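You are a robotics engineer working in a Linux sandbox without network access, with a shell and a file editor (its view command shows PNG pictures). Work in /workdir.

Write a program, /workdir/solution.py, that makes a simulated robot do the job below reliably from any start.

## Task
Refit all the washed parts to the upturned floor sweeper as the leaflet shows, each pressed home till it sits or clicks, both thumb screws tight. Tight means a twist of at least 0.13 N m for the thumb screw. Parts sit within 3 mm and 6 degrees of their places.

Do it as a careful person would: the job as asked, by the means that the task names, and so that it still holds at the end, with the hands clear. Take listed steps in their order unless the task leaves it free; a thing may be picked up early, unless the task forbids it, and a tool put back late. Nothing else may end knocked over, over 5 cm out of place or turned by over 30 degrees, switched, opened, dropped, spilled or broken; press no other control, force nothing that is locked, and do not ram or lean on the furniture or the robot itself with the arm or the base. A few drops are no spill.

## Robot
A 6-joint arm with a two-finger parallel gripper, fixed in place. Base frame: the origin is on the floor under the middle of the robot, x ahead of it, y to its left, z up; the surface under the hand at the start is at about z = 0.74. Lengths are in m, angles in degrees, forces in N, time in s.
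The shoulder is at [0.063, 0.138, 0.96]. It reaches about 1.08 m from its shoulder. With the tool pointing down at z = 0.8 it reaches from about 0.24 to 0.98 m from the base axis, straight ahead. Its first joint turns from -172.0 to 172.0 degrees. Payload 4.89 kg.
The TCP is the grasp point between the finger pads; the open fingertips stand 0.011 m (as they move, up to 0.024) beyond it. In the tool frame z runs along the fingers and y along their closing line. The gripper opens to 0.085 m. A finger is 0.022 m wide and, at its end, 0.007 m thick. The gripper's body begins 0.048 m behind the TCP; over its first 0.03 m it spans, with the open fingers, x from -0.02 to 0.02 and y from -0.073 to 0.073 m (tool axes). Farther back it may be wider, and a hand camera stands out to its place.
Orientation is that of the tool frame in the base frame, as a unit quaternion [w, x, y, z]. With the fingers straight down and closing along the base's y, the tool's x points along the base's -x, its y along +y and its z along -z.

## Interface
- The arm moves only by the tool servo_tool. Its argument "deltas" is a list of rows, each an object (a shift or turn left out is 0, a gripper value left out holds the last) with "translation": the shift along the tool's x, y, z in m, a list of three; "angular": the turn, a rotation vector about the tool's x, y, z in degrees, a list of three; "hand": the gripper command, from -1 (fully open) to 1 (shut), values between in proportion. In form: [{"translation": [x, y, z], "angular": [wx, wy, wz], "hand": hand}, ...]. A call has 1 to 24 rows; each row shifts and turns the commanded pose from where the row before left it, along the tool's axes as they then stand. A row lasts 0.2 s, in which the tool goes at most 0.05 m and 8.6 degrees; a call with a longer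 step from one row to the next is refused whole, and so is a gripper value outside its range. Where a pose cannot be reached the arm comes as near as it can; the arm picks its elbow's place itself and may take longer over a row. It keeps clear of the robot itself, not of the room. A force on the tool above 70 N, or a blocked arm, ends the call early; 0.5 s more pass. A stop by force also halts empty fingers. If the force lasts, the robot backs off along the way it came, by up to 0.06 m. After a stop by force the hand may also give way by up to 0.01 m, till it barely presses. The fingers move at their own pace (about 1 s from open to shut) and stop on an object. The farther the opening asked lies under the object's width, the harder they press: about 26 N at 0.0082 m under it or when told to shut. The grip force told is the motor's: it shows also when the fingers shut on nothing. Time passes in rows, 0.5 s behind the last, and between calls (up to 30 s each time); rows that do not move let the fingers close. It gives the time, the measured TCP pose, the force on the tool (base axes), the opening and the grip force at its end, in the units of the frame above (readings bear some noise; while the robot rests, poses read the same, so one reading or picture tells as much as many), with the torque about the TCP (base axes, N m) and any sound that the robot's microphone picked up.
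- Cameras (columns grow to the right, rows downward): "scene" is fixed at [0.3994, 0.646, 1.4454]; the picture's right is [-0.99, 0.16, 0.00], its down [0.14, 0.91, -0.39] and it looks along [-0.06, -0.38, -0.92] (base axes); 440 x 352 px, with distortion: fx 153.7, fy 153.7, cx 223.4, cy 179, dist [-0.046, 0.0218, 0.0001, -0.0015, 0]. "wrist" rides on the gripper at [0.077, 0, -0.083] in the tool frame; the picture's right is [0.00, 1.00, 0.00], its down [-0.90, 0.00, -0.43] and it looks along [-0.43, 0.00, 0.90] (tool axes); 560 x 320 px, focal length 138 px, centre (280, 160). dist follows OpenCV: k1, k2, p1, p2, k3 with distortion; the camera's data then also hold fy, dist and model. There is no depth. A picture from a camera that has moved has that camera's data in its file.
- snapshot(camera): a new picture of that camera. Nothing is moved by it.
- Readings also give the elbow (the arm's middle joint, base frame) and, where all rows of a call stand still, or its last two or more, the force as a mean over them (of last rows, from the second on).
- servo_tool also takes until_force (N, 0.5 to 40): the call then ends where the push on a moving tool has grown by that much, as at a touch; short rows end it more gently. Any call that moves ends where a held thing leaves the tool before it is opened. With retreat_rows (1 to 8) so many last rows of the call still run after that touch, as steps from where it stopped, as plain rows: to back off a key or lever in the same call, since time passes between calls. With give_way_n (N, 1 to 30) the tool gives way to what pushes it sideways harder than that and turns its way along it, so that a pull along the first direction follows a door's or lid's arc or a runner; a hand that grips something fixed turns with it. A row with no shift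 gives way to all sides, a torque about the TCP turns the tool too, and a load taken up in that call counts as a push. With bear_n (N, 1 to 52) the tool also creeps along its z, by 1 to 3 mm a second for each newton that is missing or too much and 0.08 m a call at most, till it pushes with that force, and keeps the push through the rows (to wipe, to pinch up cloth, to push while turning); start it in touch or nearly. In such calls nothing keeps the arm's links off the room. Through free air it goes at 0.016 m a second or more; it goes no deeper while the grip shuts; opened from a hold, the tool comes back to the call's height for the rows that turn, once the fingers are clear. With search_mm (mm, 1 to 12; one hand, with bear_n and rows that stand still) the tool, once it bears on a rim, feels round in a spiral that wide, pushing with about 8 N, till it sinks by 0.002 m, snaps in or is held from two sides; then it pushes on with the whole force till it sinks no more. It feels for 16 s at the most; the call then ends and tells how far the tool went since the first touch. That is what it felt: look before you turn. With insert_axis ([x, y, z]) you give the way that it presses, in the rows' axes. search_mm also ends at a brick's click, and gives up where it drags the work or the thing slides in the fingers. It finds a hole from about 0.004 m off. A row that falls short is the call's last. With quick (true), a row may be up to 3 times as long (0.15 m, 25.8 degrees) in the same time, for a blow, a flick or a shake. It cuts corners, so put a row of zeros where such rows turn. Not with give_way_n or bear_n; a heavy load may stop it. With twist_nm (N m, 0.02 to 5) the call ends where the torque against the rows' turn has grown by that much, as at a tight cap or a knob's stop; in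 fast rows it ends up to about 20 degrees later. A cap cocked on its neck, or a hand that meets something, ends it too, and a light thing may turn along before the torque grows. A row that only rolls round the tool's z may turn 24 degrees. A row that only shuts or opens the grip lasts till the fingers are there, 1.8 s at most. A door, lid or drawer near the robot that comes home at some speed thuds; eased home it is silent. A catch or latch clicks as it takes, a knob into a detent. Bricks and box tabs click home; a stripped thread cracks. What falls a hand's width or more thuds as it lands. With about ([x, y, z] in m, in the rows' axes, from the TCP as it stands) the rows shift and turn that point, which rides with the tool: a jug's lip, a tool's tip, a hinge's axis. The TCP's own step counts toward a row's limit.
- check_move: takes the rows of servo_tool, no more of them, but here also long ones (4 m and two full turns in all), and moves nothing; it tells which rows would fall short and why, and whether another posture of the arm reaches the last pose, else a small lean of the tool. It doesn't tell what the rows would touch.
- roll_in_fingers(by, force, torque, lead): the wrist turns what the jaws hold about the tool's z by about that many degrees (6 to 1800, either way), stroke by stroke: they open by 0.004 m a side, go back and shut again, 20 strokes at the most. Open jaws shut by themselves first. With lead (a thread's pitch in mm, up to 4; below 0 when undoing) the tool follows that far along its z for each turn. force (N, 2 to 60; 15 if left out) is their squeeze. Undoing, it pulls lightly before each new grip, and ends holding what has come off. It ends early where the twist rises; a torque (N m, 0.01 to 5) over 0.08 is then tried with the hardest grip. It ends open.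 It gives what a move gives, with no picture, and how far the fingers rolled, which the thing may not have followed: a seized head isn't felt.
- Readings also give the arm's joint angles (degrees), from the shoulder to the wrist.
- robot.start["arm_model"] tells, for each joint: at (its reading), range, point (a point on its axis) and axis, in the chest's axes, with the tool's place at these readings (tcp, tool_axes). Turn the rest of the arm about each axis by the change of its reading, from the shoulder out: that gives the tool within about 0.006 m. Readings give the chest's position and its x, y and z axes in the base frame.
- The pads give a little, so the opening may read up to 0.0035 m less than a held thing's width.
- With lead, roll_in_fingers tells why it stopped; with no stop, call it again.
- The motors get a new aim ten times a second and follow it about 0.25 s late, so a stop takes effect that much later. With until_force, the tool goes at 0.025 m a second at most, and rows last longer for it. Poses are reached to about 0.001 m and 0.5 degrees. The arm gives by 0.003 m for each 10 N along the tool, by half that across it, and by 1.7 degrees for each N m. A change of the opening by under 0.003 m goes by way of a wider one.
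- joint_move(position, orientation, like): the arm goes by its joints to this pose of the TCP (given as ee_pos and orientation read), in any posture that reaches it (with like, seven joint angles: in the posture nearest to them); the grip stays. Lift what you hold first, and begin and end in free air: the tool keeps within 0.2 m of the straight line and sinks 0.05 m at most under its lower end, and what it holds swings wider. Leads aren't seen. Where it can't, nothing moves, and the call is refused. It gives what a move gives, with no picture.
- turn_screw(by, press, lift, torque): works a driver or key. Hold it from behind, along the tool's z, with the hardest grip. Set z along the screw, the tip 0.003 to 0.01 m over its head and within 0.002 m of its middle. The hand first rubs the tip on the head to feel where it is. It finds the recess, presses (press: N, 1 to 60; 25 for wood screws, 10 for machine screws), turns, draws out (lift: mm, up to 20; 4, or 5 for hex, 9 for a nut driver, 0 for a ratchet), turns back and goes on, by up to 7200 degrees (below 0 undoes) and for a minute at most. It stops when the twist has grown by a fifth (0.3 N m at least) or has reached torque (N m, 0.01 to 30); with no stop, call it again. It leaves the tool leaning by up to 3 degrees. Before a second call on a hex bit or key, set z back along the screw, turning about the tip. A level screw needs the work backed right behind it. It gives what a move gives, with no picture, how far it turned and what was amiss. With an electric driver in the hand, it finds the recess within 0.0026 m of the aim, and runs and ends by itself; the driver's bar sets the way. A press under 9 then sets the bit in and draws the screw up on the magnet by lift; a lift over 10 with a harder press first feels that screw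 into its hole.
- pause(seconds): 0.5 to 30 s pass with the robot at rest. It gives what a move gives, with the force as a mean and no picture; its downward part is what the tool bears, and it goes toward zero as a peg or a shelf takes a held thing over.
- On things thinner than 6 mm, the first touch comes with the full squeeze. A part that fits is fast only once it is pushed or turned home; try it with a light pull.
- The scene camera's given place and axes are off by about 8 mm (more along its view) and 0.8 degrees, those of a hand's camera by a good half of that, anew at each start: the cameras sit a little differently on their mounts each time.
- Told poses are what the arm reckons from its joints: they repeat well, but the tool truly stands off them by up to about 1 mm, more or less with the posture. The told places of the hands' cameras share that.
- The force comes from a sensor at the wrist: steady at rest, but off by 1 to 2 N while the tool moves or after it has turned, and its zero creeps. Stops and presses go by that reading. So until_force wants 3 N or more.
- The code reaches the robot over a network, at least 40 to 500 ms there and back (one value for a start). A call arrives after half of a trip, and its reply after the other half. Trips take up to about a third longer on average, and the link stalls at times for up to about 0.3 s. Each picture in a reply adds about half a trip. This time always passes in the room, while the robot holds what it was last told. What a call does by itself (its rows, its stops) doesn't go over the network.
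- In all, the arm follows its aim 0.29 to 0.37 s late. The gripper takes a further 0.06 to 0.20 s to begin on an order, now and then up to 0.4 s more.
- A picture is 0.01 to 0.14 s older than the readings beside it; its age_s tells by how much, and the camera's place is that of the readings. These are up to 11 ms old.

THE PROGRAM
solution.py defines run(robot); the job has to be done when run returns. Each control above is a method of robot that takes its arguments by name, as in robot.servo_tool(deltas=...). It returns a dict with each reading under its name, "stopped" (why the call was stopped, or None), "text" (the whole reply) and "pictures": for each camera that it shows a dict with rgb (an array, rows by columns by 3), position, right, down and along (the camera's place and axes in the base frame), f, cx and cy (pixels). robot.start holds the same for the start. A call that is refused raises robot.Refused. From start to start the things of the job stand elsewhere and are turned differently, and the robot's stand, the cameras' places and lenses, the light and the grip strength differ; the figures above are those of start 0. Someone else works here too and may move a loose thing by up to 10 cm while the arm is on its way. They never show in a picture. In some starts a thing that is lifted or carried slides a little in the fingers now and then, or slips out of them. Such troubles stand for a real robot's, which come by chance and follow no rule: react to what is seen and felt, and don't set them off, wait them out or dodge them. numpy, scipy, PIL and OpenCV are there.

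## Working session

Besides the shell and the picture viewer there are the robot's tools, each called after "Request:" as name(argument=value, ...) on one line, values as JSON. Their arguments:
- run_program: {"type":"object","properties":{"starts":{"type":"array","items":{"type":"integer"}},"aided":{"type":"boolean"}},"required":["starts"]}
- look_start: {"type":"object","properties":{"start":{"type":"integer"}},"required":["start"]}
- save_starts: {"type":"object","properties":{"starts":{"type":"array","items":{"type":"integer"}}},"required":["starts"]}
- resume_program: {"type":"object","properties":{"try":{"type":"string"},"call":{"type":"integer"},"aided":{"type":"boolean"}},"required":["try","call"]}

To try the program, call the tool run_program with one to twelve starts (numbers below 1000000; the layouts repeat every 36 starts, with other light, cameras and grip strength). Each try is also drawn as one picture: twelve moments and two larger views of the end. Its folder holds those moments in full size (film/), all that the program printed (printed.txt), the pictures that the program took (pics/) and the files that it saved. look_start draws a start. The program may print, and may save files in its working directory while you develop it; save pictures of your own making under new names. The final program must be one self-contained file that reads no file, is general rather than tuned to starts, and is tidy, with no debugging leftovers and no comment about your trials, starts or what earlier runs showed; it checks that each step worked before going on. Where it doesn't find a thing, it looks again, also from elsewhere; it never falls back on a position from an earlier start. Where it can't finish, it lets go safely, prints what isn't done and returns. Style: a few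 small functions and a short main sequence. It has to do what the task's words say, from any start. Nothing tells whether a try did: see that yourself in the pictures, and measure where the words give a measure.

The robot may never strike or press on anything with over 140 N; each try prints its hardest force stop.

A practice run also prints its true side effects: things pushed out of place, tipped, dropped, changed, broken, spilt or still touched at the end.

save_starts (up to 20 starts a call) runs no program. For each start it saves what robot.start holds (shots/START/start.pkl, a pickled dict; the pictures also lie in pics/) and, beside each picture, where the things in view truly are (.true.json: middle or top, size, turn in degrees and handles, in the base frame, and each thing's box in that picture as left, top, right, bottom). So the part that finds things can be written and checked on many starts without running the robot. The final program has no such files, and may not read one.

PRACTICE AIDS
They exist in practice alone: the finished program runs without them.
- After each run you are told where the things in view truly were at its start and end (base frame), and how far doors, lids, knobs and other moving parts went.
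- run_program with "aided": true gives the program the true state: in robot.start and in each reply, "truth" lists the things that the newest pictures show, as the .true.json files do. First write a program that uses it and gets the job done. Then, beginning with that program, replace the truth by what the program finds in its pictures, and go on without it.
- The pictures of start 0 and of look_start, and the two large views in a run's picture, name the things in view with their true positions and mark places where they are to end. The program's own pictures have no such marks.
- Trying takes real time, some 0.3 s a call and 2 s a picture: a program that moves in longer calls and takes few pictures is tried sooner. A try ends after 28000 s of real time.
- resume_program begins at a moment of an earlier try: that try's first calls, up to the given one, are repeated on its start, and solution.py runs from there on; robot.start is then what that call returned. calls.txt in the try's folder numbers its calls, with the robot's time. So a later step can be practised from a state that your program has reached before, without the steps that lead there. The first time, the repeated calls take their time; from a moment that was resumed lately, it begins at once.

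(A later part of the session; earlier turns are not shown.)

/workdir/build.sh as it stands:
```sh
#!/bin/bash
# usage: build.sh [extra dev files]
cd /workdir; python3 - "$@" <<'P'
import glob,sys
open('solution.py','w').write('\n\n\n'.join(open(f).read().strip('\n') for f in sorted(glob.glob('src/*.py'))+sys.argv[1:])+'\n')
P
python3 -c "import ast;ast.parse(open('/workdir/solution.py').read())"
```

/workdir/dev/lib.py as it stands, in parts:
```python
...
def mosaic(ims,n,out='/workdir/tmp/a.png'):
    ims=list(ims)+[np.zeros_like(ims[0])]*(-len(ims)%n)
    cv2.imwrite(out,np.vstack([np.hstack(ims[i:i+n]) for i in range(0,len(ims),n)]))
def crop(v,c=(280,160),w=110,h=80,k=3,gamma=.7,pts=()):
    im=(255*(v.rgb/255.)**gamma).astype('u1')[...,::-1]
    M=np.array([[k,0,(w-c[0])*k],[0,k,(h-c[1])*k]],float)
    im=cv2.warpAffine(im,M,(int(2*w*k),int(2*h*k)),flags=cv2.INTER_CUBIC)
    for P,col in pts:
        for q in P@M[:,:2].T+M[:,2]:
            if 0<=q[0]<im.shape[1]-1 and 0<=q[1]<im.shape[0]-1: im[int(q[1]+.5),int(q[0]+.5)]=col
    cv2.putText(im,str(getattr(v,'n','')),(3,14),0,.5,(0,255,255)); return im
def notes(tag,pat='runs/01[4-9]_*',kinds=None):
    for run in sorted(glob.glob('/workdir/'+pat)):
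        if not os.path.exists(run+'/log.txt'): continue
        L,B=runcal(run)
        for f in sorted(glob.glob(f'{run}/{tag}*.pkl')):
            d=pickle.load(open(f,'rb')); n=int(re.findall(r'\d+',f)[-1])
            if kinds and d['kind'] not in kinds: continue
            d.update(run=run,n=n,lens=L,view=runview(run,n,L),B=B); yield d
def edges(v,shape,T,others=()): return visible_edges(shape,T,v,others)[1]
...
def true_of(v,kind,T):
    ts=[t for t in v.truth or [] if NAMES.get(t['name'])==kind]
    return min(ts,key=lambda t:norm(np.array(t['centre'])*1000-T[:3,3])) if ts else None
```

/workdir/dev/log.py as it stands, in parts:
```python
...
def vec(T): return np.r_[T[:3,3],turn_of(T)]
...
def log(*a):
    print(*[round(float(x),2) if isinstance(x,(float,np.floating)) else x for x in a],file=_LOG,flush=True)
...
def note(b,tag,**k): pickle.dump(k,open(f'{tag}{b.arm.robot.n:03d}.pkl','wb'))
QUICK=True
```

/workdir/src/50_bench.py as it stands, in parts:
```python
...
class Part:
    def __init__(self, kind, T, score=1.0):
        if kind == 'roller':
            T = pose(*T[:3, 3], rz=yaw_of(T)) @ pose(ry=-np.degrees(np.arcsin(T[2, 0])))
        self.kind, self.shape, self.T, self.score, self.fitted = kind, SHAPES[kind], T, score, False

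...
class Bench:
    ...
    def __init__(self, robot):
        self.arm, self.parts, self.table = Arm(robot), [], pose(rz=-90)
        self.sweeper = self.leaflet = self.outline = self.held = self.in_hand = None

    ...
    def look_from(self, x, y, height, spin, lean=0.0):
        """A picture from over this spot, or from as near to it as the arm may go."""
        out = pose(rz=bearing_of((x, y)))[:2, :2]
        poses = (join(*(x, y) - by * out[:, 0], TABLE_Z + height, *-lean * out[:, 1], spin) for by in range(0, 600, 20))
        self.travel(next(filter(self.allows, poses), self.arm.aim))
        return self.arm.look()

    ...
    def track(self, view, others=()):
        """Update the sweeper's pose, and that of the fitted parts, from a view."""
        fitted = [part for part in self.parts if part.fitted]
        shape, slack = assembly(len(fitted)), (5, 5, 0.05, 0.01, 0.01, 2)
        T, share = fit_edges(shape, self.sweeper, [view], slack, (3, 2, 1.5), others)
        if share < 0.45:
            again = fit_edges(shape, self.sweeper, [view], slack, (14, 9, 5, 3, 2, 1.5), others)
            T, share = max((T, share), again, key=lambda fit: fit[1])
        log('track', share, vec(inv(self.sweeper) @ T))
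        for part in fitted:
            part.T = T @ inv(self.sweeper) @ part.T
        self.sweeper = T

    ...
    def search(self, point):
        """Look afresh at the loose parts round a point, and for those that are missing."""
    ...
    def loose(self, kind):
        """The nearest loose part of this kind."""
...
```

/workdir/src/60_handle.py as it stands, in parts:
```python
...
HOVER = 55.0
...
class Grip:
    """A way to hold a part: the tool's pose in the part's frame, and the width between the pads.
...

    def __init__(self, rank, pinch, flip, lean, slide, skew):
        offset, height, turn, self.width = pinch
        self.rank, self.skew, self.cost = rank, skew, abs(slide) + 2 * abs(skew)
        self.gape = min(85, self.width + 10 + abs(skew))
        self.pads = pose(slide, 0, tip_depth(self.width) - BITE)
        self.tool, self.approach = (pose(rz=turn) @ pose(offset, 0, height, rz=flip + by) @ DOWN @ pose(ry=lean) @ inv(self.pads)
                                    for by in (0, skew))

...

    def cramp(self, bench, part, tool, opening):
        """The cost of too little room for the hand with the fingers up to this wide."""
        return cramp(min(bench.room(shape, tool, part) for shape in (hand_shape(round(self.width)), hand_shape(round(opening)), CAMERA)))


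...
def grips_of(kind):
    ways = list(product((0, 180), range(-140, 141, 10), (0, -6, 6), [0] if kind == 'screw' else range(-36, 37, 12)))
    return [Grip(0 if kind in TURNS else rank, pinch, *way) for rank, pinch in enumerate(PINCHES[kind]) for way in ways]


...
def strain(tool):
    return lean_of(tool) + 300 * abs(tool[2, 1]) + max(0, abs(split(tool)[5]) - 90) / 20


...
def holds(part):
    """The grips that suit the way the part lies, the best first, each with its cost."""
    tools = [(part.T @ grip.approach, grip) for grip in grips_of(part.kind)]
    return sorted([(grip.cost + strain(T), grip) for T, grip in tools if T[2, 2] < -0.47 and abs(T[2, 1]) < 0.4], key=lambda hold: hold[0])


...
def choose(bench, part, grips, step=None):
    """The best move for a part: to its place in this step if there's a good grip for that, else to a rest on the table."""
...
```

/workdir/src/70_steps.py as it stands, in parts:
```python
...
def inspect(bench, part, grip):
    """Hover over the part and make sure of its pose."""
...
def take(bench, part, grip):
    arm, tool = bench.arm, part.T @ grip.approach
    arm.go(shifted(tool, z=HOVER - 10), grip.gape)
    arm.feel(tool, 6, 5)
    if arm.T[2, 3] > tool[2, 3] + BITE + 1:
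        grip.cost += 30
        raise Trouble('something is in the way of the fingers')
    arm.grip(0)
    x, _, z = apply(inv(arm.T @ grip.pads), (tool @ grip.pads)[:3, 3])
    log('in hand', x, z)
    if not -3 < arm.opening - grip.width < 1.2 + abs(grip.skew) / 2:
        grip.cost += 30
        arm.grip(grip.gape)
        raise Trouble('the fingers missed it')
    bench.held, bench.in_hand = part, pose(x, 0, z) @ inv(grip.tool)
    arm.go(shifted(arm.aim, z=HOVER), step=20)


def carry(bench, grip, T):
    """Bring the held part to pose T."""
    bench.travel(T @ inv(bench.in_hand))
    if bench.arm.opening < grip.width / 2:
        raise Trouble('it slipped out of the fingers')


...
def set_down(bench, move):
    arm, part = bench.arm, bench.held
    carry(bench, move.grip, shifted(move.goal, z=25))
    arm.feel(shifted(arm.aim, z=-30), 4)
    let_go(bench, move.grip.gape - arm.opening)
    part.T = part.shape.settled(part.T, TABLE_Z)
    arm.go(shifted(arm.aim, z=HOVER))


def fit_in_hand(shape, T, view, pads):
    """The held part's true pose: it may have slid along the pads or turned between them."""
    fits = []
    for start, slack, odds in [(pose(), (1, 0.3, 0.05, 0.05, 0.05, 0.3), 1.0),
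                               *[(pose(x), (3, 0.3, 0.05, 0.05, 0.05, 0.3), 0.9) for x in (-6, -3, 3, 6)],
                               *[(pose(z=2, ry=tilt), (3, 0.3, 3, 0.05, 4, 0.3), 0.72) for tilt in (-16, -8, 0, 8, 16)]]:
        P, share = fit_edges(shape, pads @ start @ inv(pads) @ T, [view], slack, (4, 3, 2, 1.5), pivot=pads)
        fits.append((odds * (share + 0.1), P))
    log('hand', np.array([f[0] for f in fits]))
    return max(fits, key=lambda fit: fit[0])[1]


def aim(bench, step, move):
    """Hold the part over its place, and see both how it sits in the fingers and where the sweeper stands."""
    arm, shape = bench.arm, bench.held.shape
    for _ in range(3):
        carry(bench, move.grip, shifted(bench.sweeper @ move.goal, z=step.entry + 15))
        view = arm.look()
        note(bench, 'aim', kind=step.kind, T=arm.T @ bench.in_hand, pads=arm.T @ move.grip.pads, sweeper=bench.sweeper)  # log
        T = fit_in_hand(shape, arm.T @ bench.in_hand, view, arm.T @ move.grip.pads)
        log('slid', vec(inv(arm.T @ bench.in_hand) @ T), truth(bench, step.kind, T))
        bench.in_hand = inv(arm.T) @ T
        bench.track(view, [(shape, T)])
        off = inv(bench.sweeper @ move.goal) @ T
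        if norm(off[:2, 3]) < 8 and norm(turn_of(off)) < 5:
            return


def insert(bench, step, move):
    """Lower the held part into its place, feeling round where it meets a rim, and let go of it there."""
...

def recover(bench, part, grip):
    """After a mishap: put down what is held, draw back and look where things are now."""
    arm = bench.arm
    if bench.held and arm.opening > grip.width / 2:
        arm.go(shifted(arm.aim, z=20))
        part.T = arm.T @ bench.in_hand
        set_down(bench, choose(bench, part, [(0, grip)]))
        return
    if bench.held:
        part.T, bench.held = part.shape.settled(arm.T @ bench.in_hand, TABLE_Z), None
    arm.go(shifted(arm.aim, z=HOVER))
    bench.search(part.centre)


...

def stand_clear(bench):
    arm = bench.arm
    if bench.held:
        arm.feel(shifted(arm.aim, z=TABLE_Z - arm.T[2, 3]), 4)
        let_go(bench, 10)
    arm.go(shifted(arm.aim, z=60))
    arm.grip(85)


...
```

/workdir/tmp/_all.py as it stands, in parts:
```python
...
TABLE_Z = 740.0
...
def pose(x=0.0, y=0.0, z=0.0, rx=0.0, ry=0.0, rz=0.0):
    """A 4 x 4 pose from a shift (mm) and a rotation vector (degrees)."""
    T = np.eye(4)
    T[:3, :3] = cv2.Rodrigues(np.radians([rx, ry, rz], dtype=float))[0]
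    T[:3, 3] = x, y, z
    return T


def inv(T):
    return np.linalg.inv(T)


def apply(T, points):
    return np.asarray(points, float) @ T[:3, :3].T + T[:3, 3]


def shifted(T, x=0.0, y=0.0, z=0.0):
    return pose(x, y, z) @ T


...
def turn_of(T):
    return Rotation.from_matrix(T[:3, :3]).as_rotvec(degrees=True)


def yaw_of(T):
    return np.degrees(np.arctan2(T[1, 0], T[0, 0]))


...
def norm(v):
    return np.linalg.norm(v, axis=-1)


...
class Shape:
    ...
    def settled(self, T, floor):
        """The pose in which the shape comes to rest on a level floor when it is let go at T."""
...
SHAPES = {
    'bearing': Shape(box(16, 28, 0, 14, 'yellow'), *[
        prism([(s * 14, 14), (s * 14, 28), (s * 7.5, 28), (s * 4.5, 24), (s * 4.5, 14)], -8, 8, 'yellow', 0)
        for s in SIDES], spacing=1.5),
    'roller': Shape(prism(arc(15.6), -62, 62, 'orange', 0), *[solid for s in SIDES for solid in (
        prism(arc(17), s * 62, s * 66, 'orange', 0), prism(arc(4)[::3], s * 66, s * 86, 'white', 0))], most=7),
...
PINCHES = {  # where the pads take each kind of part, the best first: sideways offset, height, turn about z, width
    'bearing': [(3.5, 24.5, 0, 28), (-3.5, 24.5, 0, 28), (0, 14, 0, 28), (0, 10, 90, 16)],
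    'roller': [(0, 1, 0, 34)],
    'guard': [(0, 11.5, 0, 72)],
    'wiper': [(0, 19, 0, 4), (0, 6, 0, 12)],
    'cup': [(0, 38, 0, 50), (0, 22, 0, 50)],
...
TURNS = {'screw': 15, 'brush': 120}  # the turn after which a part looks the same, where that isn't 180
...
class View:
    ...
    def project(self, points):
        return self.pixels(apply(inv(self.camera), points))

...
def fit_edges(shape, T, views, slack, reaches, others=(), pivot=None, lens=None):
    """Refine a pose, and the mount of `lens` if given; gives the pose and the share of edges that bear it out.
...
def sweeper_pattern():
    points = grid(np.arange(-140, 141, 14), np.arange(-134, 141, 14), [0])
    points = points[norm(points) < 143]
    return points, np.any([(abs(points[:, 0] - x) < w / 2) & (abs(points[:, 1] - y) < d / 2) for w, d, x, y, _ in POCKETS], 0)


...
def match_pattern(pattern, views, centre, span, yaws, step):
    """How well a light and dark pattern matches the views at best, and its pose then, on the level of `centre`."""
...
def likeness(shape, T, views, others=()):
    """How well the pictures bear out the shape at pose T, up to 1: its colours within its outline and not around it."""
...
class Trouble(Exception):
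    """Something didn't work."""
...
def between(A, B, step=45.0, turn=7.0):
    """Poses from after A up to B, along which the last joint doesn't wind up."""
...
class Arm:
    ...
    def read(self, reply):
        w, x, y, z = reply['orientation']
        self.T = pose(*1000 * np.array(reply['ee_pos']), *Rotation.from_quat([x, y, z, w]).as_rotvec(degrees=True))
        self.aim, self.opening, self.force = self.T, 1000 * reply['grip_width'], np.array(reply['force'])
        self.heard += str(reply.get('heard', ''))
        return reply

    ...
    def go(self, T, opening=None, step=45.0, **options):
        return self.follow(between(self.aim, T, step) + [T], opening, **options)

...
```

View /workdir/tmp/a.png

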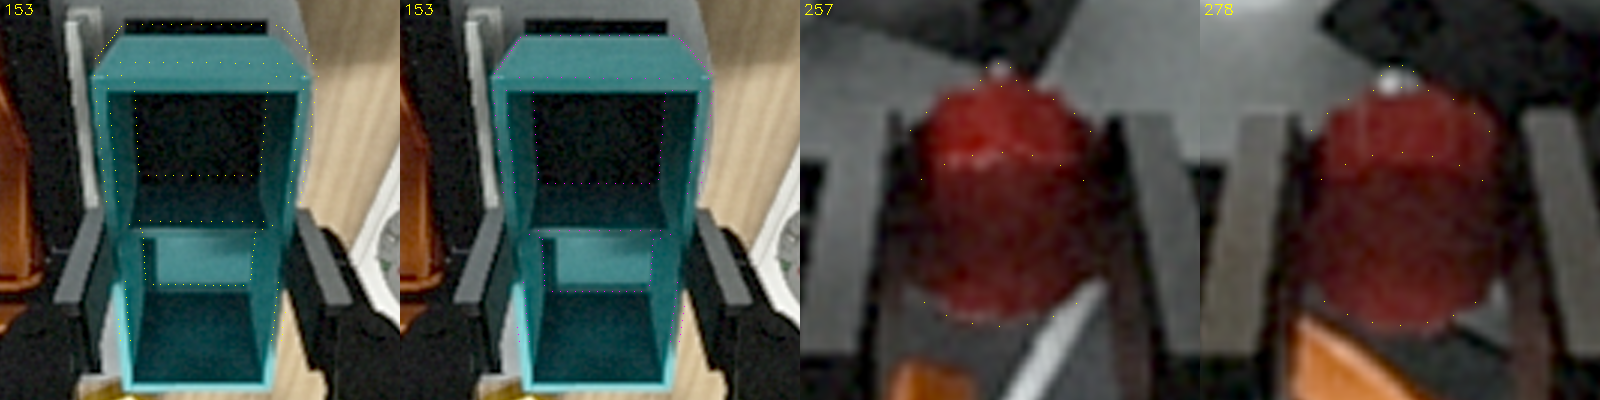

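```bash
cd /workdir && ls runs/014_start20 | grep -v pkl; cat > tmp/e.py <<'P'
from dev.sub import *
sub('60_handle.py',"def __init__(self, rank, pinch, flip, lean, slide, skew):","def __init__(self, rank, pinch, flip, lean, slide, skew, play):")
sub('60_handle.py',"""rank, skew, abs(slide) + 2 * abs(skew)
        self.gape = min(85, self.width + 10 + abs(skew))""","""rank, skew, abs(slide) + 2 * abs(skew) + 2 * (10 - play)
        self.gape = min(85, self.width + play + abs(skew))""")
sub('60_handle.py',"""    ways = list(product((0, 180), range(-140, 141, 10), (0, -6, 6), [0] if kind == 'screw' else range(-36, 37, 12)))
    return [Grip(0 if kind in TURNS else rank, pinch, *way) for rank, pinch in enumerate(PINCHES[kind]) for way in ways]""",
"""    gapes = [(0, 4.5)] + [(skew, 10) for skew in ([0] if kind == 'screw' else range(-36, 37, 12))]
    return [Grip(0 if kind in TURNS else rank, pinch, flip, lean, slide, *gape) for (rank, pinch), flip, lean, slide, gape
            in product(enumerate(PINCHES[kind]), (0, 180), range(-140, 141, 10), (0, -6, 6), gapes)]""")
sub('60_handle.py',"""    return sorted([(grip.cost + strain(T), grip) for T, grip in tools if T[2, 2] < -0.47 and abs(T[2, 1]) < 0.4], key=lambda hold: hold[0])""",
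"""    return sorted([(grip.cost + strain(T) + sum(map(grip.likeness, part.failed)), grip)
                   for T, grip in tools if T[2, 2] < -0.47 and abs(T[2, 1]) < 0.4], key=lambda hold: hold[0])""")
sub('60_handle.py',"""    def cramp(self, bench""","""    def likeness(self, other):
        \"\"\"The cost of resembling a grip that has failed.\"\"\"
        return max(0, 40 - norm(turn_of(inv(self.approach) @ other.approach)) - 4 * abs(self.gape - other.gape))

    def cramp(self, bench""")
sub('50_bench.py',"self.kind, self.shape, self.T, self.score, self.fitted = kind, SHAPES[kind], T, score, False","self.kind, self.shape, self.T, self.score = kind, SHAPES[kind], T, score\n        self.fitted, self.grip, self.failed = False, None, []")
sub('50_bench.py',"""        if share < 0.45:
            again = fit_edges(shape, self.sweeper, [view], slack, (14, 9, 5, 3, 2, 1.5), others)
            T, share = max((T, share), again, key=lambda fit: fit[1])
""","""        if share < 0.45:
            moved_to = match_pattern(sweeper_pattern(), [view], T[:3, 3], 120, yaw_of(T) + np.arange(-45, 46, 9), 8)[1]
            fits = [fit_edges(shape, start, [view], slack, (14, 9, 5, 3, 2, 1.5), others) for start in (self.sweeper, moved_to)]
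            T, share = max((T, share + 0.1), *fits, key=lambda fit: fit[1])
""")
f='70_steps.py'
sub(f,"""    arm.go(shifted(tool, z=HOVER - 10), grip.gape)
""","""    part.failed.append(grip)
    arm.go(shifted(tool, z=HOVER - 10), grip.gape)
""")
sub(f,"""        grip.cost += 30
        raise Trouble('something""","""        raise Trouble('something""")
sub(f,"""        grip.cost += 30
        arm.grip(""","""        arm.grip(""")
sub(f,"bench.held, bench.in_hand = part, pose(x, 0, z) @ inv(grip.tool)","bench.held, bench.in_hand, part.grip = part, pose(x, 0, z) @ inv(grip.tool), part.failed.pop()")
sub(f,"def carry(bench, grip, T):","def carry(bench, T):")
sub(f,"if bench.arm.opening < grip.width / 2:","if bench.arm.opening < bench.held.grip.width / 2:")
sub(f,"carry(bench, move.grip, shifted(move.goal","carry(bench, shifted(move.goal")
sub(f,"carry(bench, move.grip, shifted(bench.sw","carry(bench, shifted(bench.sw")
sub(f,"0.72) for tilt","0.62) for tilt")
between(f,"def recover(","def stand_clear",'''def attempt(bench, step, part):
    """Fit the part, or else lay it down so that it is easier to take."""
    move = choose(bench, part, holds(part), step)
    inspect(bench, part, move.grip)
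    take(bench, part, move.grip)
    if move.final:
        insert(bench, step, move)
        (tighten if step.kind == 'screw' else press_home)(bench, step)
        part.fitted = True
    else:
        set_down(bench, move)


def recover(bench, step, part):
    """After a mishap: put down what is held, draw back and look where things are now."""
    arm = bench.arm
    if bench.held and arm.opening > part.grip.width / 2:
        arm.go(shifted(arm.aim, z=20))
        part.T = arm.T @ bench.in_hand
        set_down(bench, choose(bench, part, [(0, part.grip)]))
    elif bench.held:
        part.T, bench.held = part.shape.settled(arm.T @ bench.in_hand, TABLE_Z), None
    arm.go(shifted(arm.aim, z=HOVER))
    bench.search(part.centre)


def refit(bench, step):
    """Do one step of the leaflet, trying again after any mishap."""
    for _ in range(10):
        part = bench.loose(step.kind)
        log('=====', step.kind, vec(part.T))
        for action in (attempt, recover, recover):
            try:
                action(bench, step, part)
                break
            except Trouble as trouble:
                print(f'{step.kind}: {trouble}')
                log('TROUBLE', trouble)
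        if part.fitted or bench.held:
            break
    if not part.fitted:
        raise Trouble(f'the {step.kind} could not be fitted')


''')
sub(f,"""    arm, part = bench.arm, bench.held
    for search in""","""    arm, part = bench.arm, bench.held
    arm.heard = ''
    for search in""")
sub(f,"""    stand_clear(bench)
""","""    stand_clear(bench)
    final(bench)  # log
""")
s=open('/workdir/dev/log.py').read().replace("QUICK=True",'''def final(b):
    ts={}
    for spin in (13,100):
        b.look_from(*b.sweeper[:2,3],170,spin)
        for t in b.arm.robot.truth or []: ts[(t['name'],tuple(np.round(t['centre'],2)))]=t
    pickle.dump(list(ts.values()),open('final.pkl','wb'))
QUICK=True''')
open('/workdir/dev/log.py','w').write(s)
P
./py tmp/e.py && bash build.sh dev/log.py && ./py dev/t_plan.py 1 3 7 12 | cut -c1-400
```

```text
calls.txt
film
film.png
log.txt
pics
printed.txt
solution.py
1 9s 0.67 [ 27. 251.   6.] bearing:201R l40 g6 cr0
3 4s 0.66 [  7. 207.  -9.] battery:242R l30 g72 cr0
7 4s 0.66 [-11. 221. -12.] screw:90 l30 g0 cr0
12 7s 0.52 [-61. 224.  -3.] battery:242R l30 g72 cr0, wheel:145R l20 g0 cr0
```

Request:
run_program(starts=[1,3,5,8,11,12,16,18], aided=true)

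```text
start 1: the program ran to its end; ended at 730 s after 344 calls; force stops 0; side effects: none; picture: runs/015_start1/film.png
truly, at the start (base frame, m): floor sweeper body middle [0.394, 0.401, 0.776], turned -43.0 degrees; roller bearing middle [0.447, 0.856, 0.754], turned 102.0 degrees; roller bearing middle [0.364, 0.823, 0.754], turned 119.0 degrees; brush roller middle [0.16, 0.556, 0.762], turned -45.0 degrees; battery pack middle [0.329, 0.889, 0.758], turned -120.0 degrees; battery cover middle [0.228, 0.605, 0.747], turned -51.0 degrees; pleated filter middle [0.709, 0.109, 0.757], turned 124.0 degrees; pleated filter middle [0.038, 0.662, 0.757], turned -46.0 degrees; wheel unit middle [0.724, 0.3, 0.769], turned -42.0 degrees; corner brush middle [0.228, 0.864, 0.751], turned -46.0 degrees; thumb screw middle [0.238, 0.74, 0.756], turned -120.0 degrees; wheel unit middle [0.789, 0.423, 0.769], turned -54.0 degrees; corner brush middle [0.898, 0.302, 0.751], turned -103.0 degrees; thumb screw middle [0.262, 0.656, 0.756], turned -117.0 degrees; roller guard middle [0.601, 0.083, 0.753], turned 127.0 degrees; wiper strip middle [0.567, 0.231, 0.753], turned -44.0 degrees
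truly, at the end (base frame, m): floor sweeper body middle [0.394, 0.401, 0.776], turned -43.0 degrees; roller bearing middle [0.463, 0.358, 0.786], turned 137.0 degrees; roller bearing middle [0.348, 0.467, 0.786], turned 136.0 degrees; brush roller middle [0.405, 0.412, 0.797], turned 136.0 degrees; battery pack middle [0.329, 0.889, 0.758], turned -120.0 degrees; battery cover middle [0.228, 0.605, 0.747], turned -51.0 degrees; pleated filter middle [0.709, 0.109, 0.757], turned 124.0 degrees; pleated filter middle [0.038, 0.662, 0.757], turned -46.0 degrees; wheel unit middle [0.724, 0.3, 0.769], turned -42.0 degrees; corner brush middle [0.228, 0.864, 0.751], turned -46.0 degrees; thumb screw middle [0.238, 0.74, 0.756], turned -120.0 degrees; wheel unit middle [0.789, 0.423, 0.769], turned -54.0 degrees; corner brush middle [0.898, 0.302, 0.751], turned -103.0 degrees; thumb screw middle [0.262, 0.656, 0.756], turned -117.0 degrees; roller guard middle [0.601, 0.083, 0.753], turned 127.0 degrees; wiper strip middle [0.567, 0.231, 0.753], turned -44.0 degrees
roller: it stands 8 mm proud
roller: something is in the way of the fingers
roller: it stands 8 mm proud
roller: something is in the way of the fingers
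roller: something is in the way of the fingers
roller: it stands 8 mm proud
roller: something is in the way of the fingers
roller: it stands 8 mm proud
roller: it stands 8 mm proud
roller: it stands 8 mm proud
Stopped: the roller could not be fitted. Not fitted: roller, guard, wiper, cup, battery, filter, filter, lid, cover, screw, screw, caster, wheel, wheel, brush, brush

start 3: the program ran to its end; ended at 1170 s after 503 calls; force stops 0; side effects: none; picture: runs/015_start3/film.png
truly, at the start (base frame, m): floor sweeper body middle [0.434, 0.494, 0.776], turned -44.0 degrees; roller bearing middle [0.073, 0.78, 0.754], turned -120.0 degrees; roller bearing middle [0.34, 0.757, 0.754], turned 108.0 degrees; brush roller middle [0.15, 0.651, 0.762], turned -44.0 degrees; battery pack middle [0.42, 0.912, 0.758], turned 147.0 degrees; battery cover middle [0.236, 0.665, 0.747], turned -48.0 degrees; pleated filter middle [0.908, 0.225, 0.757], turned 4.0 degrees; pleated filter middle [0.2, 0.884, 0.757], turned -14.0 degrees; wheel unit middle [0.74, 0.317, 0.769], turned -32.0 degrees; corner brush middle [0.255, 0.792, 0.751], turned -52.0 degrees; thumb screw middle [0.125, 0.545, 0.756], turned 116.0 degrees; wheel unit middle [0.668, 0.405, 0.769], turned -44.0 degrees; corner brush middle [0.866, 0.481, 0.751], turned 140.0 degrees; thumb screw middle [0.213, 0.454, 0.756], turned -130.0 degrees; roller guard middle [0.534, 0.208, 0.753], turned -51.0 degrees; wiper strip middle [0.671, 0.197, 0.753], turned -47.0 degrees
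truly, at the end (base frame, m): floor sweeper body middle [0.432, 0.487, 0.776], turned -43.0 degrees; brush roller middle [0.443, 0.499, 0.79], turned -43.0 degrees; battery cover middle [0.39, 0.442, 0.809], turned 137.0 degrees; wheel unit middle [0.357, 0.58, 0.804], turned -43.0 degrees; corner brush middle [0.293, 0.463, 0.813], turned -43.0 degrees; thumb screw middle [0.435, 0.398, 0.813], turned -144.0 degrees; wheel unit middle [0.528, 0.418, 0.804], turned -43.0 degrees; corner brush middle [0.418, 0.359, 0.813], turned -163.0 degrees; thumb screw middle [0.342, 0.486, 0.813], turned -139.0 degrees; roller guard middle [0.442, 0.499, 0.807], turned -43.0 degrees; wiper strip middle [0.475, 0.533, 0.807], turned -43.0 degrees; front caster middle [0.348, 0.399, 0.811], turned -44.0 degrees; dust cup middle [0.502, 0.562, 0.792], turned -43.0 degrees; dust cup lid middle [0.502, 0.562, 0.817], turned -43.0 degrees; leaflet middle [0.631, 0.731, 0.873], turned -47.0 degrees; roller holder middle [0.139, 0.639, 0.753], turned -44.0 degrees
roller: something is in the way of the fingers
roller: something is in the way of the fingers
roller: something is in the way of the fingers
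roller: something is in the way of the fingers
roller: something is in the way of the fingers
battery: it is no longer where it was
wheel: it is no longer where it was
wheel: stopped in row 2: the held thing left the tool; the commanded pose is now the measured one
All parts are fitted and both screws are tight.

start 5: the program ran to its end; ended at 706 s after 319 calls; force stops 0; side effects: none; picture: runs/015_start5/film.png
truly, at the start (base frame, m): floor sweeper body middle [0.44, 0.401, 0.776], turned -45.0 degrees; roller bearing middle [0.325, 0.8, 0.754], turned 34.0 degrees; roller bearing middle [0.417, 0.698, 0.754], turned -178.0 degrees; brush roller middle [0.123, 0.789, 0.757], turned -28.0 degrees; battery pack middle [0.36, 0.892, 0.758], turned 144.0 degrees; battery cover middle [0.248, 0.592, 0.747], turned -48.0 degrees; pleated filter middle [0.525, 0.158, 0.757], turned -44.0 degrees; pleated filter middle [0.402, 0.78, 0.757], turned 178.0 degrees; wheel unit middle [0.733, 0.216, 0.769], turned -116.0 degrees; corner brush middle [0.277, 0.683, 0.751], turned -62.0 degrees; thumb screw middle [0.203, 0.435, 0.756], turned -91.0 degrees; wheel unit middle [0.676, 0.322, 0.769], turned -61.0 degrees; corner brush middle [0.774, 0.291, 0.751], turned -79.0 degrees; thumb screw middle [0.178, 0.523, 0.76], turned -140.0 degrees; roller guard middle [0.612, 0.044, 0.753], turned 133.0 degrees; wiper strip middle [0.573, 0.212, 0.753], turned -50.0 degrees
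truly, at the end (base frame, m): floor sweeper body middle [0.443, 0.404, 0.776], turned -45.0 degrees; brush roller middle [0.455, 0.414, 0.79], turned 135.0 degrees; battery pack middle [0.398, 0.361, 0.794], turned 135.0 degrees; battery cover middle [0.248, 0.592, 0.747], turned -48.0 degrees; pleated filter middle [0.498, 0.495, 0.792], turned -45.0 degrees; wheel unit middle [0.733, 0.216, 0.769], turned -116.0 degrees; corner brush middle [0.277, 0.683, 0.751], turned -62.0 degrees; thumb screw middle [0.203, 0.435, 0.756], turned -91.0 degrees; wheel unit middle [0.676, 0.322, 0.769], turned -61.0 degrees; corner brush middle [0.774, 0.291, 0.751], turned -79.0 degrees; thumb screw middle [0.178, 0.523, 0.76], turned -140.0 degrees; roller guard middle [0.454, 0.415, 0.807], turned 135.0 degrees; wiper strip middle [0.488, 0.448, 0.807], turned -45.0 degrees; front caster middle [0.223, 0.799, 0.761], turned 34.0 degrees; dust cup middle [0.515, 0.476, 0.792], turned -45.0 degrees; dust cup lid middle [0.727, 0.107, 0.746], turned 140.0 degrees
filter: it would not go in
Stopped: no filter is to be seen. Not fitted: filter, lid, cover, screw, screw, caster, wheel, wheel, brush, brush

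start 8: the program ran to its end; ended at 846 s after 392 calls; force stops 0; side effects: none; picture: runs/015_start8/film.png
truly, at the start (base frame, m): floor sweeper body middle [0.486, 0.522, 0.776], turned -44.0 degrees; roller bearing middle [0.203, 0.902, 0.754], turned 174.0 degrees; roller bearing middle [0.418, 0.788, 0.754], turned -99.0 degrees; brush roller middle [0.112, 0.909, 0.757], turned 45.0 degrees; battery pack middle [0.343, 0.763, 0.758], turned 174.0 degrees; battery cover middle [0.27, 0.715, 0.747], turned -37.0 degrees; pleated filter middle [0.728, 0.118, 0.757], turned -176.0 degrees; pleated filter middle [0.171, 0.797, 0.757], turned -73.0 degrees; wheel unit middle [0.875, 0.308, 0.769], turned 156.0 degrees; corner brush middle [0.323, 0.888, 0.751], turned -21.0 degrees; thumb screw middle [0.142, 0.722, 0.76], turned 17.0 degrees; wheel unit middle [0.718, 0.443, 0.769], turned -58.0 degrees; corner brush middle [0.805, 0.38, 0.751], turned 26.0 degrees; thumb screw middle [0.27, 0.651, 0.752], turned 51.0 degrees; roller guard middle [0.597, 0.201, 0.753], turned -42.0 degrees; wiper strip middle [0.602, 0.305, 0.753], turned -53.0 degrees
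truly, at the end (base frame, m): floor sweeper body middle [0.488, 0.52, 0.776], turned -44.0 degrees; brush roller middle [0.499, 0.532, 0.79], turned -44.0 degrees; battery cover middle [0.445, 0.476, 0.809], turned 136.0 degrees; wheel unit middle [0.875, 0.308, 0.769], turned 156.0 degrees; corner brush middle [0.323, 0.888, 0.751], turned -21.0 degrees; thumb screw middle [0.49, 0.431, 0.813], turned 25.0 degrees; wheel unit middle [0.718, 0.443, 0.769], turned -58.0 degrees; thumb screw middle [0.399, 0.52, 0.813], turned -61.0 degrees; roller guard middle [0.499, 0.531, 0.807], turned -44.0 degrees; wiper strip middle [0.531, 0.565, 0.807], turned -44.0 degrees; front caster middle [0.407, 0.436, 0.811], turned -44.0 degrees; dust cup middle [0.559, 0.593, 0.792], turned -44.0 degrees; dust cup lid middle [0.559, 0.593, 0.817], turned -45.0 degrees; leaflet middle [0.689, 0.727, 0.873], turned -47.0 degrees; roller holder middle [0.141, 0.673, 0.753], turned -50.0 degrees
filter: stopped in row 17: the held thing left the tool; the commanded pose is now the measured one
caster: it stands -7 mm proud
Stopped: no caster is to be seen. Not fitted: caster, wheel, wheel, brush, brush

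start 11: the program ran to its end; ended at 1331 s after 509 calls; force stops 0; side effects: none; picture: runs/015_start11/film.png
truly, at the start (base frame, m): floor sweeper body middle [0.466, 0.381, 0.776], turned -45.0 degrees; roller bearing middle [0.042, 0.625, 0.754], turned -110.0 degrees; roller bearing middle [0.367, 0.888, 0.754], turned -135.0 degrees; brush roller middle [0.191, 0.533, 0.762], turned -44.0 degrees; battery pack middle [0.404, 0.787, 0.758], turned 79.0 degrees; battery cover middle [0.301, 0.556, 0.747], turned -44.0 degrees; pleated filter middle [0.724, 0.102, 0.757], turned 138.0 degrees; pleated filter middle [0.258, 0.76, 0.757], turned -13.0 degrees; wheel unit middle [0.684, 0.318, 0.769], turned 148.0 degrees; corner brush middle [0.333, 0.682, 0.751], turned 122.0 degrees; thumb screw middle [0.236, 0.687, 0.756], turned 95.0 degrees; wheel unit middle [0.793, 0.228, 0.769], turned 137.0 degrees; corner brush middle [0.838, 0.319, 0.751], turned -37.0 degrees; thumb screw middle [0.263, 0.358, 0.756], turned 134.0 degrees; roller guard middle [0.576, 0.085, 0.753], turned -41.0 degrees; wiper strip middle [0.619, 0.15, 0.753], turned -48.0 degrees
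truly, at the end (base frame, m): floor sweeper body middle [0.466, 0.382, 0.776], turned -45.0 degrees; brush roller middle [0.478, 0.393, 0.79], turned 135.0 degrees; battery cover middle [0.424, 0.338, 0.809], turned 135.0 degrees; wheel unit middle [0.395, 0.477, 0.804], turned 135.0 degrees; corner brush middle [0.339, 0.366, 0.813], turned 80.0 degrees; thumb screw middle [0.466, 0.295, 0.815], turned -33.0 degrees; wheel unit middle [0.561, 0.309, 0.804], turned 134.0 degrees; corner brush middle [0.457, 0.246, 0.813], turned 80.0 degrees; thumb screw middle [0.377, 0.384, 0.813], turned -67.0 degrees; roller guard middle [0.478, 0.393, 0.807], turned -45.0 degrees; wiper strip middle [0.511, 0.426, 0.807], turned -45.0 degrees; front caster middle [0.38, 0.297, 0.811], turned -45.0 degrees; dust cup middle [0.539, 0.453, 0.792], turned -46.0 degrees; dust cup lid middle [0.539, 0.453, 0.817], turned -45.0 degrees; leaflet middle [0.66, 0.645, 0.873], turned -57.0 degrees; roller holder middle [0.18, 0.522, 0.753], turned -43.0 degrees
lid: stopped in row 19: the held thing left the tool; the commanded pose is now the measured one
screw: stopped in row 14: the held thing left the tool; the commanded pose is now the measured one
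screw: something is in the way of the fingers
screw: something is in the way of the fingers
screw: something is in the way of the fingers
screw: stopped in row 1: the held thing left the tool; the commanded pose is now the measured one
All parts are fitted and both screws are tight.

start 12: the program ran to its end; ended at 907 s after 435 calls; force stops 0; side effects: none; picture: runs/015_start12/film.png
truly, at the start (base frame, m): floor sweeper body middle [0.467, 0.451, 0.776], turned -47.0 degrees; roller bearing middle [0.353, 0.651, 0.754], turned -80.0 degrees; roller bearing middle [0.42, 0.697, 0.754], turned 160.0 degrees; brush roller middle [0.039, 0.645, 0.757], turned -47.0 degrees; battery pack middle [0.427, 0.924, 0.758], turned -104.0 degrees; battery cover middle [0.251, 0.65, 0.747], turned -46.0 degrees; pleated filter middle [0.727, 0.191, 0.757], turned -168.0 degrees; pleated filter middle [0.178, 0.837, 0.757], turned 56.0 degrees; wheel unit middle [0.962, 0.334, 0.769], turned -132.0 degrees; corner brush middle [0.301, 0.777, 0.751], turned -18.0 degrees; thumb screw middle [0.311, 0.686, 0.756], turned 29.0 degrees; wheel unit middle [0.781, 0.419, 0.769], turned 143.0 degrees; corner brush middle [0.834, 0.34, 0.751], turned 161.0 degrees; thumb screw middle [0.172, 0.491, 0.756], turned -151.0 degrees; roller guard middle [0.589, 0.149, 0.753], turned -40.0 degrees; wiper strip middle [0.713, 0.061, 0.753], turned 63.0 degrees
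truly, at the end (base frame, m): floor sweeper body middle [0.468, 0.451, 0.776], turned -47.0 degrees; brush roller middle [0.48, 0.463, 0.79], turned -47.0 degrees; battery cover middle [0.423, 0.41, 0.809], turned 133.0 degrees; wheel unit middle [0.56, 0.376, 0.804], turned -47.0 degrees; corner brush middle [0.328, 0.436, 0.813], turned -48.0 degrees; thumb screw middle [0.466, 0.362, 0.813], turned 176.0 degrees; wheel unit middle [0.4, 0.549, 0.804], turned 133.0 degrees; corner brush middle [0.446, 0.324, 0.813], turned -167.0 degrees; thumb screw middle [0.379, 0.456, 0.813], turned -142.0 degrees; roller guard middle [0.48, 0.462, 0.807], turned -47.0 degrees; wiper strip middle [0.514, 0.494, 0.807], turned -47.0 degrees; front caster middle [0.38, 0.369, 0.811], turned -47.0 degrees; dust cup middle [0.543, 0.521, 0.792], turned 133.0 degrees; dust cup lid middle [0.543, 0.521, 0.817], turned -47.0 degrees; leaflet middle [0.638, 0.732, 0.873], turned -45.0 degrees; roller holder middle [0.189, 0.585, 0.753], turned -47.0 degrees
roller: it is no longer where it was
roller: something is in the way of the fingers
All parts are fitted and both screws are tight.

start 16: the program ran to its end; ended at 1046 s after 451 calls; force stops 0; side effects: none; picture: runs/015_start16/film.png
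truly, at the start (base frame, m): floor sweeper body middle [0.555, 0.003, 0.776], turned -87.0 degrees; roller bearing middle [0.705, 0.2, 0.754], turned 122.0 degrees; roller bearing middle [0.441, 0.435, 0.754], turned -71.0 degrees; brush roller middle [0.556, 0.219, 0.76], turned 176.0 degrees; battery pack middle [0.865, 0.356, 0.758], turned 3.0 degrees; battery cover middle [0.721, 0.283, 0.747], turned 180.0 degrees; pleated filter middle [0.816, -0.455, 0.757], turned -87.0 degrees; pleated filter middle [0.656, 0.443, 0.757], turned 173.0 degrees; wheel unit middle [0.657, -0.214, 0.769], turned 25.0 degrees; corner brush middle [0.595, 0.309, 0.751], turned -85.0 degrees; thumb screw middle [0.548, 0.376, 0.756], turned -56.0 degrees; wheel unit middle [0.683, -0.3, 0.769], turned -105.0 degrees; corner brush middle [0.632, -0.412, 0.751], turned -85.0 degrees; thumb screw middle [0.529, 0.291, 0.756], turned 145.0 degrees; roller guard middle [0.43, -0.329, 0.753], turned -91.0 degrees; wiper strip middle [0.502, -0.271, 0.753], turned -80.0 degrees
truly, at the end (base frame, m): floor sweeper body middle [0.551, 0.006, 0.776], turned -89.0 degrees; brush roller middle [0.567, 0.005, 0.79], turned 91.0 degrees; battery cover middle [0.489, 0.004, 0.809], turned 91.0 degrees; wheel unit middle [0.564, 0.124, 0.804], turned 91.0 degrees; corner brush middle [0.436, 0.088, 0.813], turned -95.0 degrees; thumb screw middle [0.491, -0.06, 0.813], turned -89.0 degrees; wheel unit middle [0.57, -0.112, 0.804], turned -89.0 degrees; corner brush middle [0.44, -0.081, 0.813], turned -89.0 degrees; thumb screw middle [0.488, 0.068, 0.813], turned 169.0 degrees; roller guard middle [0.567, 0.006, 0.807], turned -89.0 degrees; wiper strip middle [0.614, 0.007, 0.807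], turned -89.0 degrees; front caster middle [0.43, 0.003, 0.811], turned -89.0 degrees; dust cup middle [0.653, 0.007, 0.792], turned -89.0 degrees; dust cup lid middle [0.653, 0.007, 0.817], turned 92.0 degrees; leaflet middle [0.873, -0.027, 0.873], turned -86.0 degrees; roller holder middle [0.444, 0.28, 0.753], turned -90.0 degrees
filter: the fingers missed it
All parts are fitted and both screws are tight.

start 18: the program ran to its end; ended at 1170 s after 505 calls; force stops 0; side effects: none; picture: runs/015_start18/film.png
truly, at the start (base frame, m): floor sweeper body middle [0.424, 0.455, 0.776], turned 45.0 degrees; roller bearing middle [0.201, 0.831, 0.754], turned -20.0 degrees; roller bearing middle [0.251, 0.925, 0.754], turned -22.0 degrees; brush roller middle [0.149, 0.618, 0.762], turned -50.0 degrees; battery pack middle [0.307, 0.84, 0.758], turned 111.0 degrees; battery cover middle [0.216, 0.662, 0.747], turned -44.0 degrees; pleated filter middle [0.714, 0.384, 0.757], turned -50.0 degrees; pleated filter middle [0.096, 0.78, 0.757], turned -169.0 degrees; wheel unit middle [0.803, 0.466, 0.769], turned 165.0 degrees; corner brush middle [0.447, 0.912, 0.751], turned 161.0 degrees; thumb screw middle [-0.018, 0.716, 0.756], turned 68.0 degrees; wheel unit middle [0.657, 0.424, 0.769], turned -45.0 degrees; corner brush middle [0.812, 0.364, 0.751], turned -131.0 degrees; thumb screw middle [0.315, 0.649, 0.756], turned 20.0 degrees; roller guard middle [0.581, 0.197, 0.753], turned 148.0 degrees; wiper strip middle [0.788, 0.127, 0.753], turned 150.0 degrees
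truly, at the end (base frame, m): floor sweeper body middle [0.426, 0.454, 0.776], turned 46.0 degrees; brush roller middle [0.415, 0.467, 0.79], turned 46.0 degrees; battery cover middle [0.47, 0.409, 0.809], turned -134.0 degrees; wheel unit middle [0.496, 0.55, 0.804], turned 46.0 degrees; corner brush middle [0.565, 0.436, 0.813], turned 45.0 degrees; thumb screw middle [0.515, 0.457, 0.813], turned 76.0 degrees; wheel unit middle [0.332, 0.38, 0.804], turned -134.0 degrees; corner brush middle [0.444, 0.327, 0.813], turned 171.0 degrees; thumb screw middle [0.426, 0.365, 0.813], turned -114.0 degrees; roller guard middle [0.414, 0.465, 0.807], turned -134.0 degrees; wiper strip middle [0.38, 0.498, 0.807], turned -134.0 degrees; front caster middle [0.513, 0.37, 0.811], turned -134.0 degrees; dust cup middle [0.352, 0.525, 0.792], turned 46.0 degrees; dust cup lid middle [0.352, 0.525, 0.817], turned -134.0 degrees; leaflet middle [0.642, 0.68, 0.873], turned -40.0 degrees; roller holder middle [0.137, 0.607, 0.753], turned -50.0 degrees
roller: something is in the way of the fingers
screw: it is no longer where it was
screw: the fingers missed it
All parts are fitted and both screws are tight.
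```

```bash
cd /workdir && cat > tr <<'P'
#!/bin/bash
# tr RUN nth [before] [after]: log lines around the nth TROUBLE
./lg runs/$1 | sed -E 's/ servo//; s/until_force: /uf/; s/ g [0-9.]+ ?/ /' > tmp/l.txt
n=$(grep -n TROUBLE tmp/l.txt | sed -n ${2}p | cut -d: -f1)
sed -n "$((n-${3:-10})),$((n+${4:-0}))p" tmp/l.txt | grep -v snap | cut -c1-170
P
chmod +x tr; ./tr 015_start1 1 28 0; ./tr 015_start3 1 10 10; ./tr 015_start18 1 6 0;  ./tr 015_start12 1 6 0; ./tr 015_start12 2 10 0
```

```text
 #104 6 p [158.6 552.9 829.9] F [1.2 0.1 -0.4] w 85.1 
close 1.19 [2.16 -3.35 -0. -0. 0. -1.35] TRUE [-1.4 0.6 5.1] yaw 1.4 tilt 0 foot -57
 #106 2 p [159.5 557. 820.2] F [-0.4 0.6 0.] w 44.6 
 #107 10 {uf6} p [159.7 557.4 781.6] F [1.1 0.4 0.6] w 44.6 STOP10 
 #108 2 p [159.7 557.6 782.9] F [0. -0.9 3.3] w 34.0 
in hand -0.04 6.88
 #109 4 p [159.6 557.4 836.5] F [0.9 -0.2 -1.2] w 34.0 
 #110 24 p [356.9 440.4 872.6] F [1.8 3.2 -2.5] w 33.7 
 #111 8 p [403.7 411.7 860.5] F [2.4 4.2 -3.7] w 33.7 
hand [0.63 0.27 0.25 0.57 0.26 0.31 0.27 0.38 0.36 0.21]
slid [-1.01 -0.1 -0. -0. 0. 0.12] TRUE [-0.4 0.6 3.5] yaw 0.4 tilt 5 foot 18
track 0.97 [-0.44 -0.2 -0.01 -0. -0. 0.02]
 #113 2 p [404.1 411.7 848.9] F [2.6 4.3 -4.3] w 33.7 
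 #114 16 {uf5} p [404.8 411. 820.4] F [-0.1 0.2 3.5] w 33.7 
end 3.5 off [0.85 -0.07 4.66 -0.14 -0.55 0.16]
 #115 2 p [405. 411.2 819.] F [0.2 0.2 -0.4] w 37.6 
 #116 3 p [404.6 411. 863.9] F [0.3 0.3 0.1] w 37.6 
 #117 2 p [404.6 411. 863.9] F [0.5 0.2 0.7] w 0.0 
 #118 2 p [403.3 412.1 847.5] F [0.1 -0.8 0.7] w 0.0 
 #119 8 {uf20} p [404. 413. 838.4] F [-0.3 0.2 2.3] w 0.0 STOP6 
 #120 2 p [403.7 411.1 847.] F [0.4 0.9 -0.5] w 0.0 
proud [8.02] 
 #121 2 p [402.8 411.8 846.6] F [0.2 1.4 -1.2] w 0.0 
 #122 8 {uf35} p [403.5 412.9 838.6] F [0.1 -1.2 3.7] w 0.0 STOP7 
 #123 2 p [403.5 410.9 845.8] F [0.2 -0.3 0.4] w 0.0 
proud [8.22] 
TROUBLE it stands 8 mm proud
proud [-0.1] 
===== roller [151.83 649.89 756.85 0. 0. -41.09]
grip roller 152.93 True [0. -0. 19.16 0. -0. 180.] [0. 16. -12. 0. 0. 180.]
 #73 13 p [142. 580.7 874.4] F [0.2 0. -1.2] w 85.3 
 #75 6 p [152.3 650.4 829.9] F [-0.4 0.3 -1.] w 85.3 
close 1.19 [-3.22 0.88 0. 0. -0. -3.82] TRUE [1.2 -1.2 5.1] yaw 0.9 tilt 0 foot -57
 #77 2 p [150.1 652.8 820.6] F [-0.4 -0.1 -0.8] w 44.0 
 #78 10 {uf6} p [150.4 653.4 782.5] F [0.8 1. 0.9] w 44.0 STOP10 
TROUBLE something is in the way of the fingers
 #79 3 p [150.1 652.8 837.8] F [0.4 0.3 -0.2] w 44.0 
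 #80 8 p [170.6 659.9 930.4] F [0.5 1.3 -0.2] w 85.3 
 #82 15 p [149.1 642.3 929.9] F [0.4 -0.2 1.] w 85.3 
 #84 15 p [131.3 665.8 930.2] F [-0.4 -0.9 3.] w 85.3 
recheck cover 1.21 [-0.7 -0.21 -0. -0. -0. 0.16]
recheck screw 1.51 [0.26 -0.47 0. -0. 0. -1.65]
recheck roller 1.24 [2.26 -0.42 -0. 0. -0. 0.89]
 #88 6 p [148.5 615.4 830.6] F [-4.6 3.2 -0.1] w 85.1 
close 1.16 [3.58 -4.23 -0. 0. -0. 0.33] TRUE [-2.1 2.7 5.1] yaw -1.2 tilt 0 foot -57
 #90 2 p [149.8 621.3 820.6] F [-4.3 3. -0.2] w 44.5 
 #91 10 {uf6} p [149.9 621.7 782.2] F [-0.1 0.5 0.] w 44.5 STOP10 
TROUBLE something is in the way of the fingers
 #77 24 p [138.4 548.3 869.4] F [2.9 2.3 -1.3] w 85.2 
 #78 7 p [48.9 580.6 875.1] F [4.2 1.8 -1.3] w 85.2 
 #80 6 p [48. 651. 830.6] F [3.6 2.4 -1.1] w 85.2 
close 0.58 [0.7 -0.5 -0. -0. 0. -0.05] TRUE [-4.2 -9.5 0.1] yaw -8.8 tilt 24 foot -68
TROUBLE it is no longer where it was
recheck roller 0.71 [-3.16 1.34 0. -0. -0. -0.42]
===== roller [46.24 653.71 756.85 -0. -0. -38.59]
grip roller 0.01 True [0. -0. 19.16 0. -0. 180.] [0. 16. -12. 0. 0. 180.]
 #89 22 p [47.7 583.7 877.2] F [3.1 2.5 -1.2] w 85.2 
 #91 6 p [46.3 653.6 831.4] F [3.7 2.7 -1.2] w 85.2 
close 0.61 [0.7 -1.09 -0. 0. 0. 0.87] TRUE [-1.1 -10.2 0.1] yaw -9.3 tilt 24 foot -68
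 #93 2 p [46.1 652.6 821.2] F [3.6 2.6 -1.4] w 44.4 
 #94 11 {uf6} p [45.8 652.5 790.9] F [0. -0.1 1.] w 44.9 STOP9 
TROUBLE something is in the way of the fingers
```

```bash
cd /workdir && cat > tmp/q.py <<'P'
from dev.lib import *
ims=[];seen=set()
for d in notes('close','runs/015_*',('roller',)):
    if d['run'] in seen: continue
    seen.add(d['run'])
    v=d['view']; k=d['kind']; sh=SHAPES[k]; T=d['T']
    t=true_of(v,k,T); T=pose(*np.array(t['centre'])*1000,rz=t['yaw']); print(d['run'][-7:],t['tilt'],t['size'],t['centre'])
    c=v.project(apply(T,sh.middle)); z=3
    ims.append(crop(v,c,95/z,210/z,z,.6,[(edges(v,sh,T),(0,255,255))]))
mosaic(ims,8)
P
./py tmp/q.py
```

```text
_start1 0 [0.172, 0.034, 0.034] [0.16, 0.556, 0.762]
start11 0 [0.172, 0.034, 0.034] [0.191, 0.533, 0.762]
start12 24 [0.172, 0.034, 0.034] [0.039, 0.645, 0.757]
start16 3 [0.172, 0.034, 0.034] [0.556, 0.219, 0.76]
start18 0 [0.172, 0.034, 0.034] [0.149, 0.618, 0.762]
_start3 0 [0.172, 0.034, 0.034] [0.15, 0.651, 0.762]
_start5 96 [0.172, 0.034, 0.034] [0.123, 0.789, 0.757]
_start8 60 [0.172, 0.034, 0.034] [0.112, 0.909, 0.757]
```

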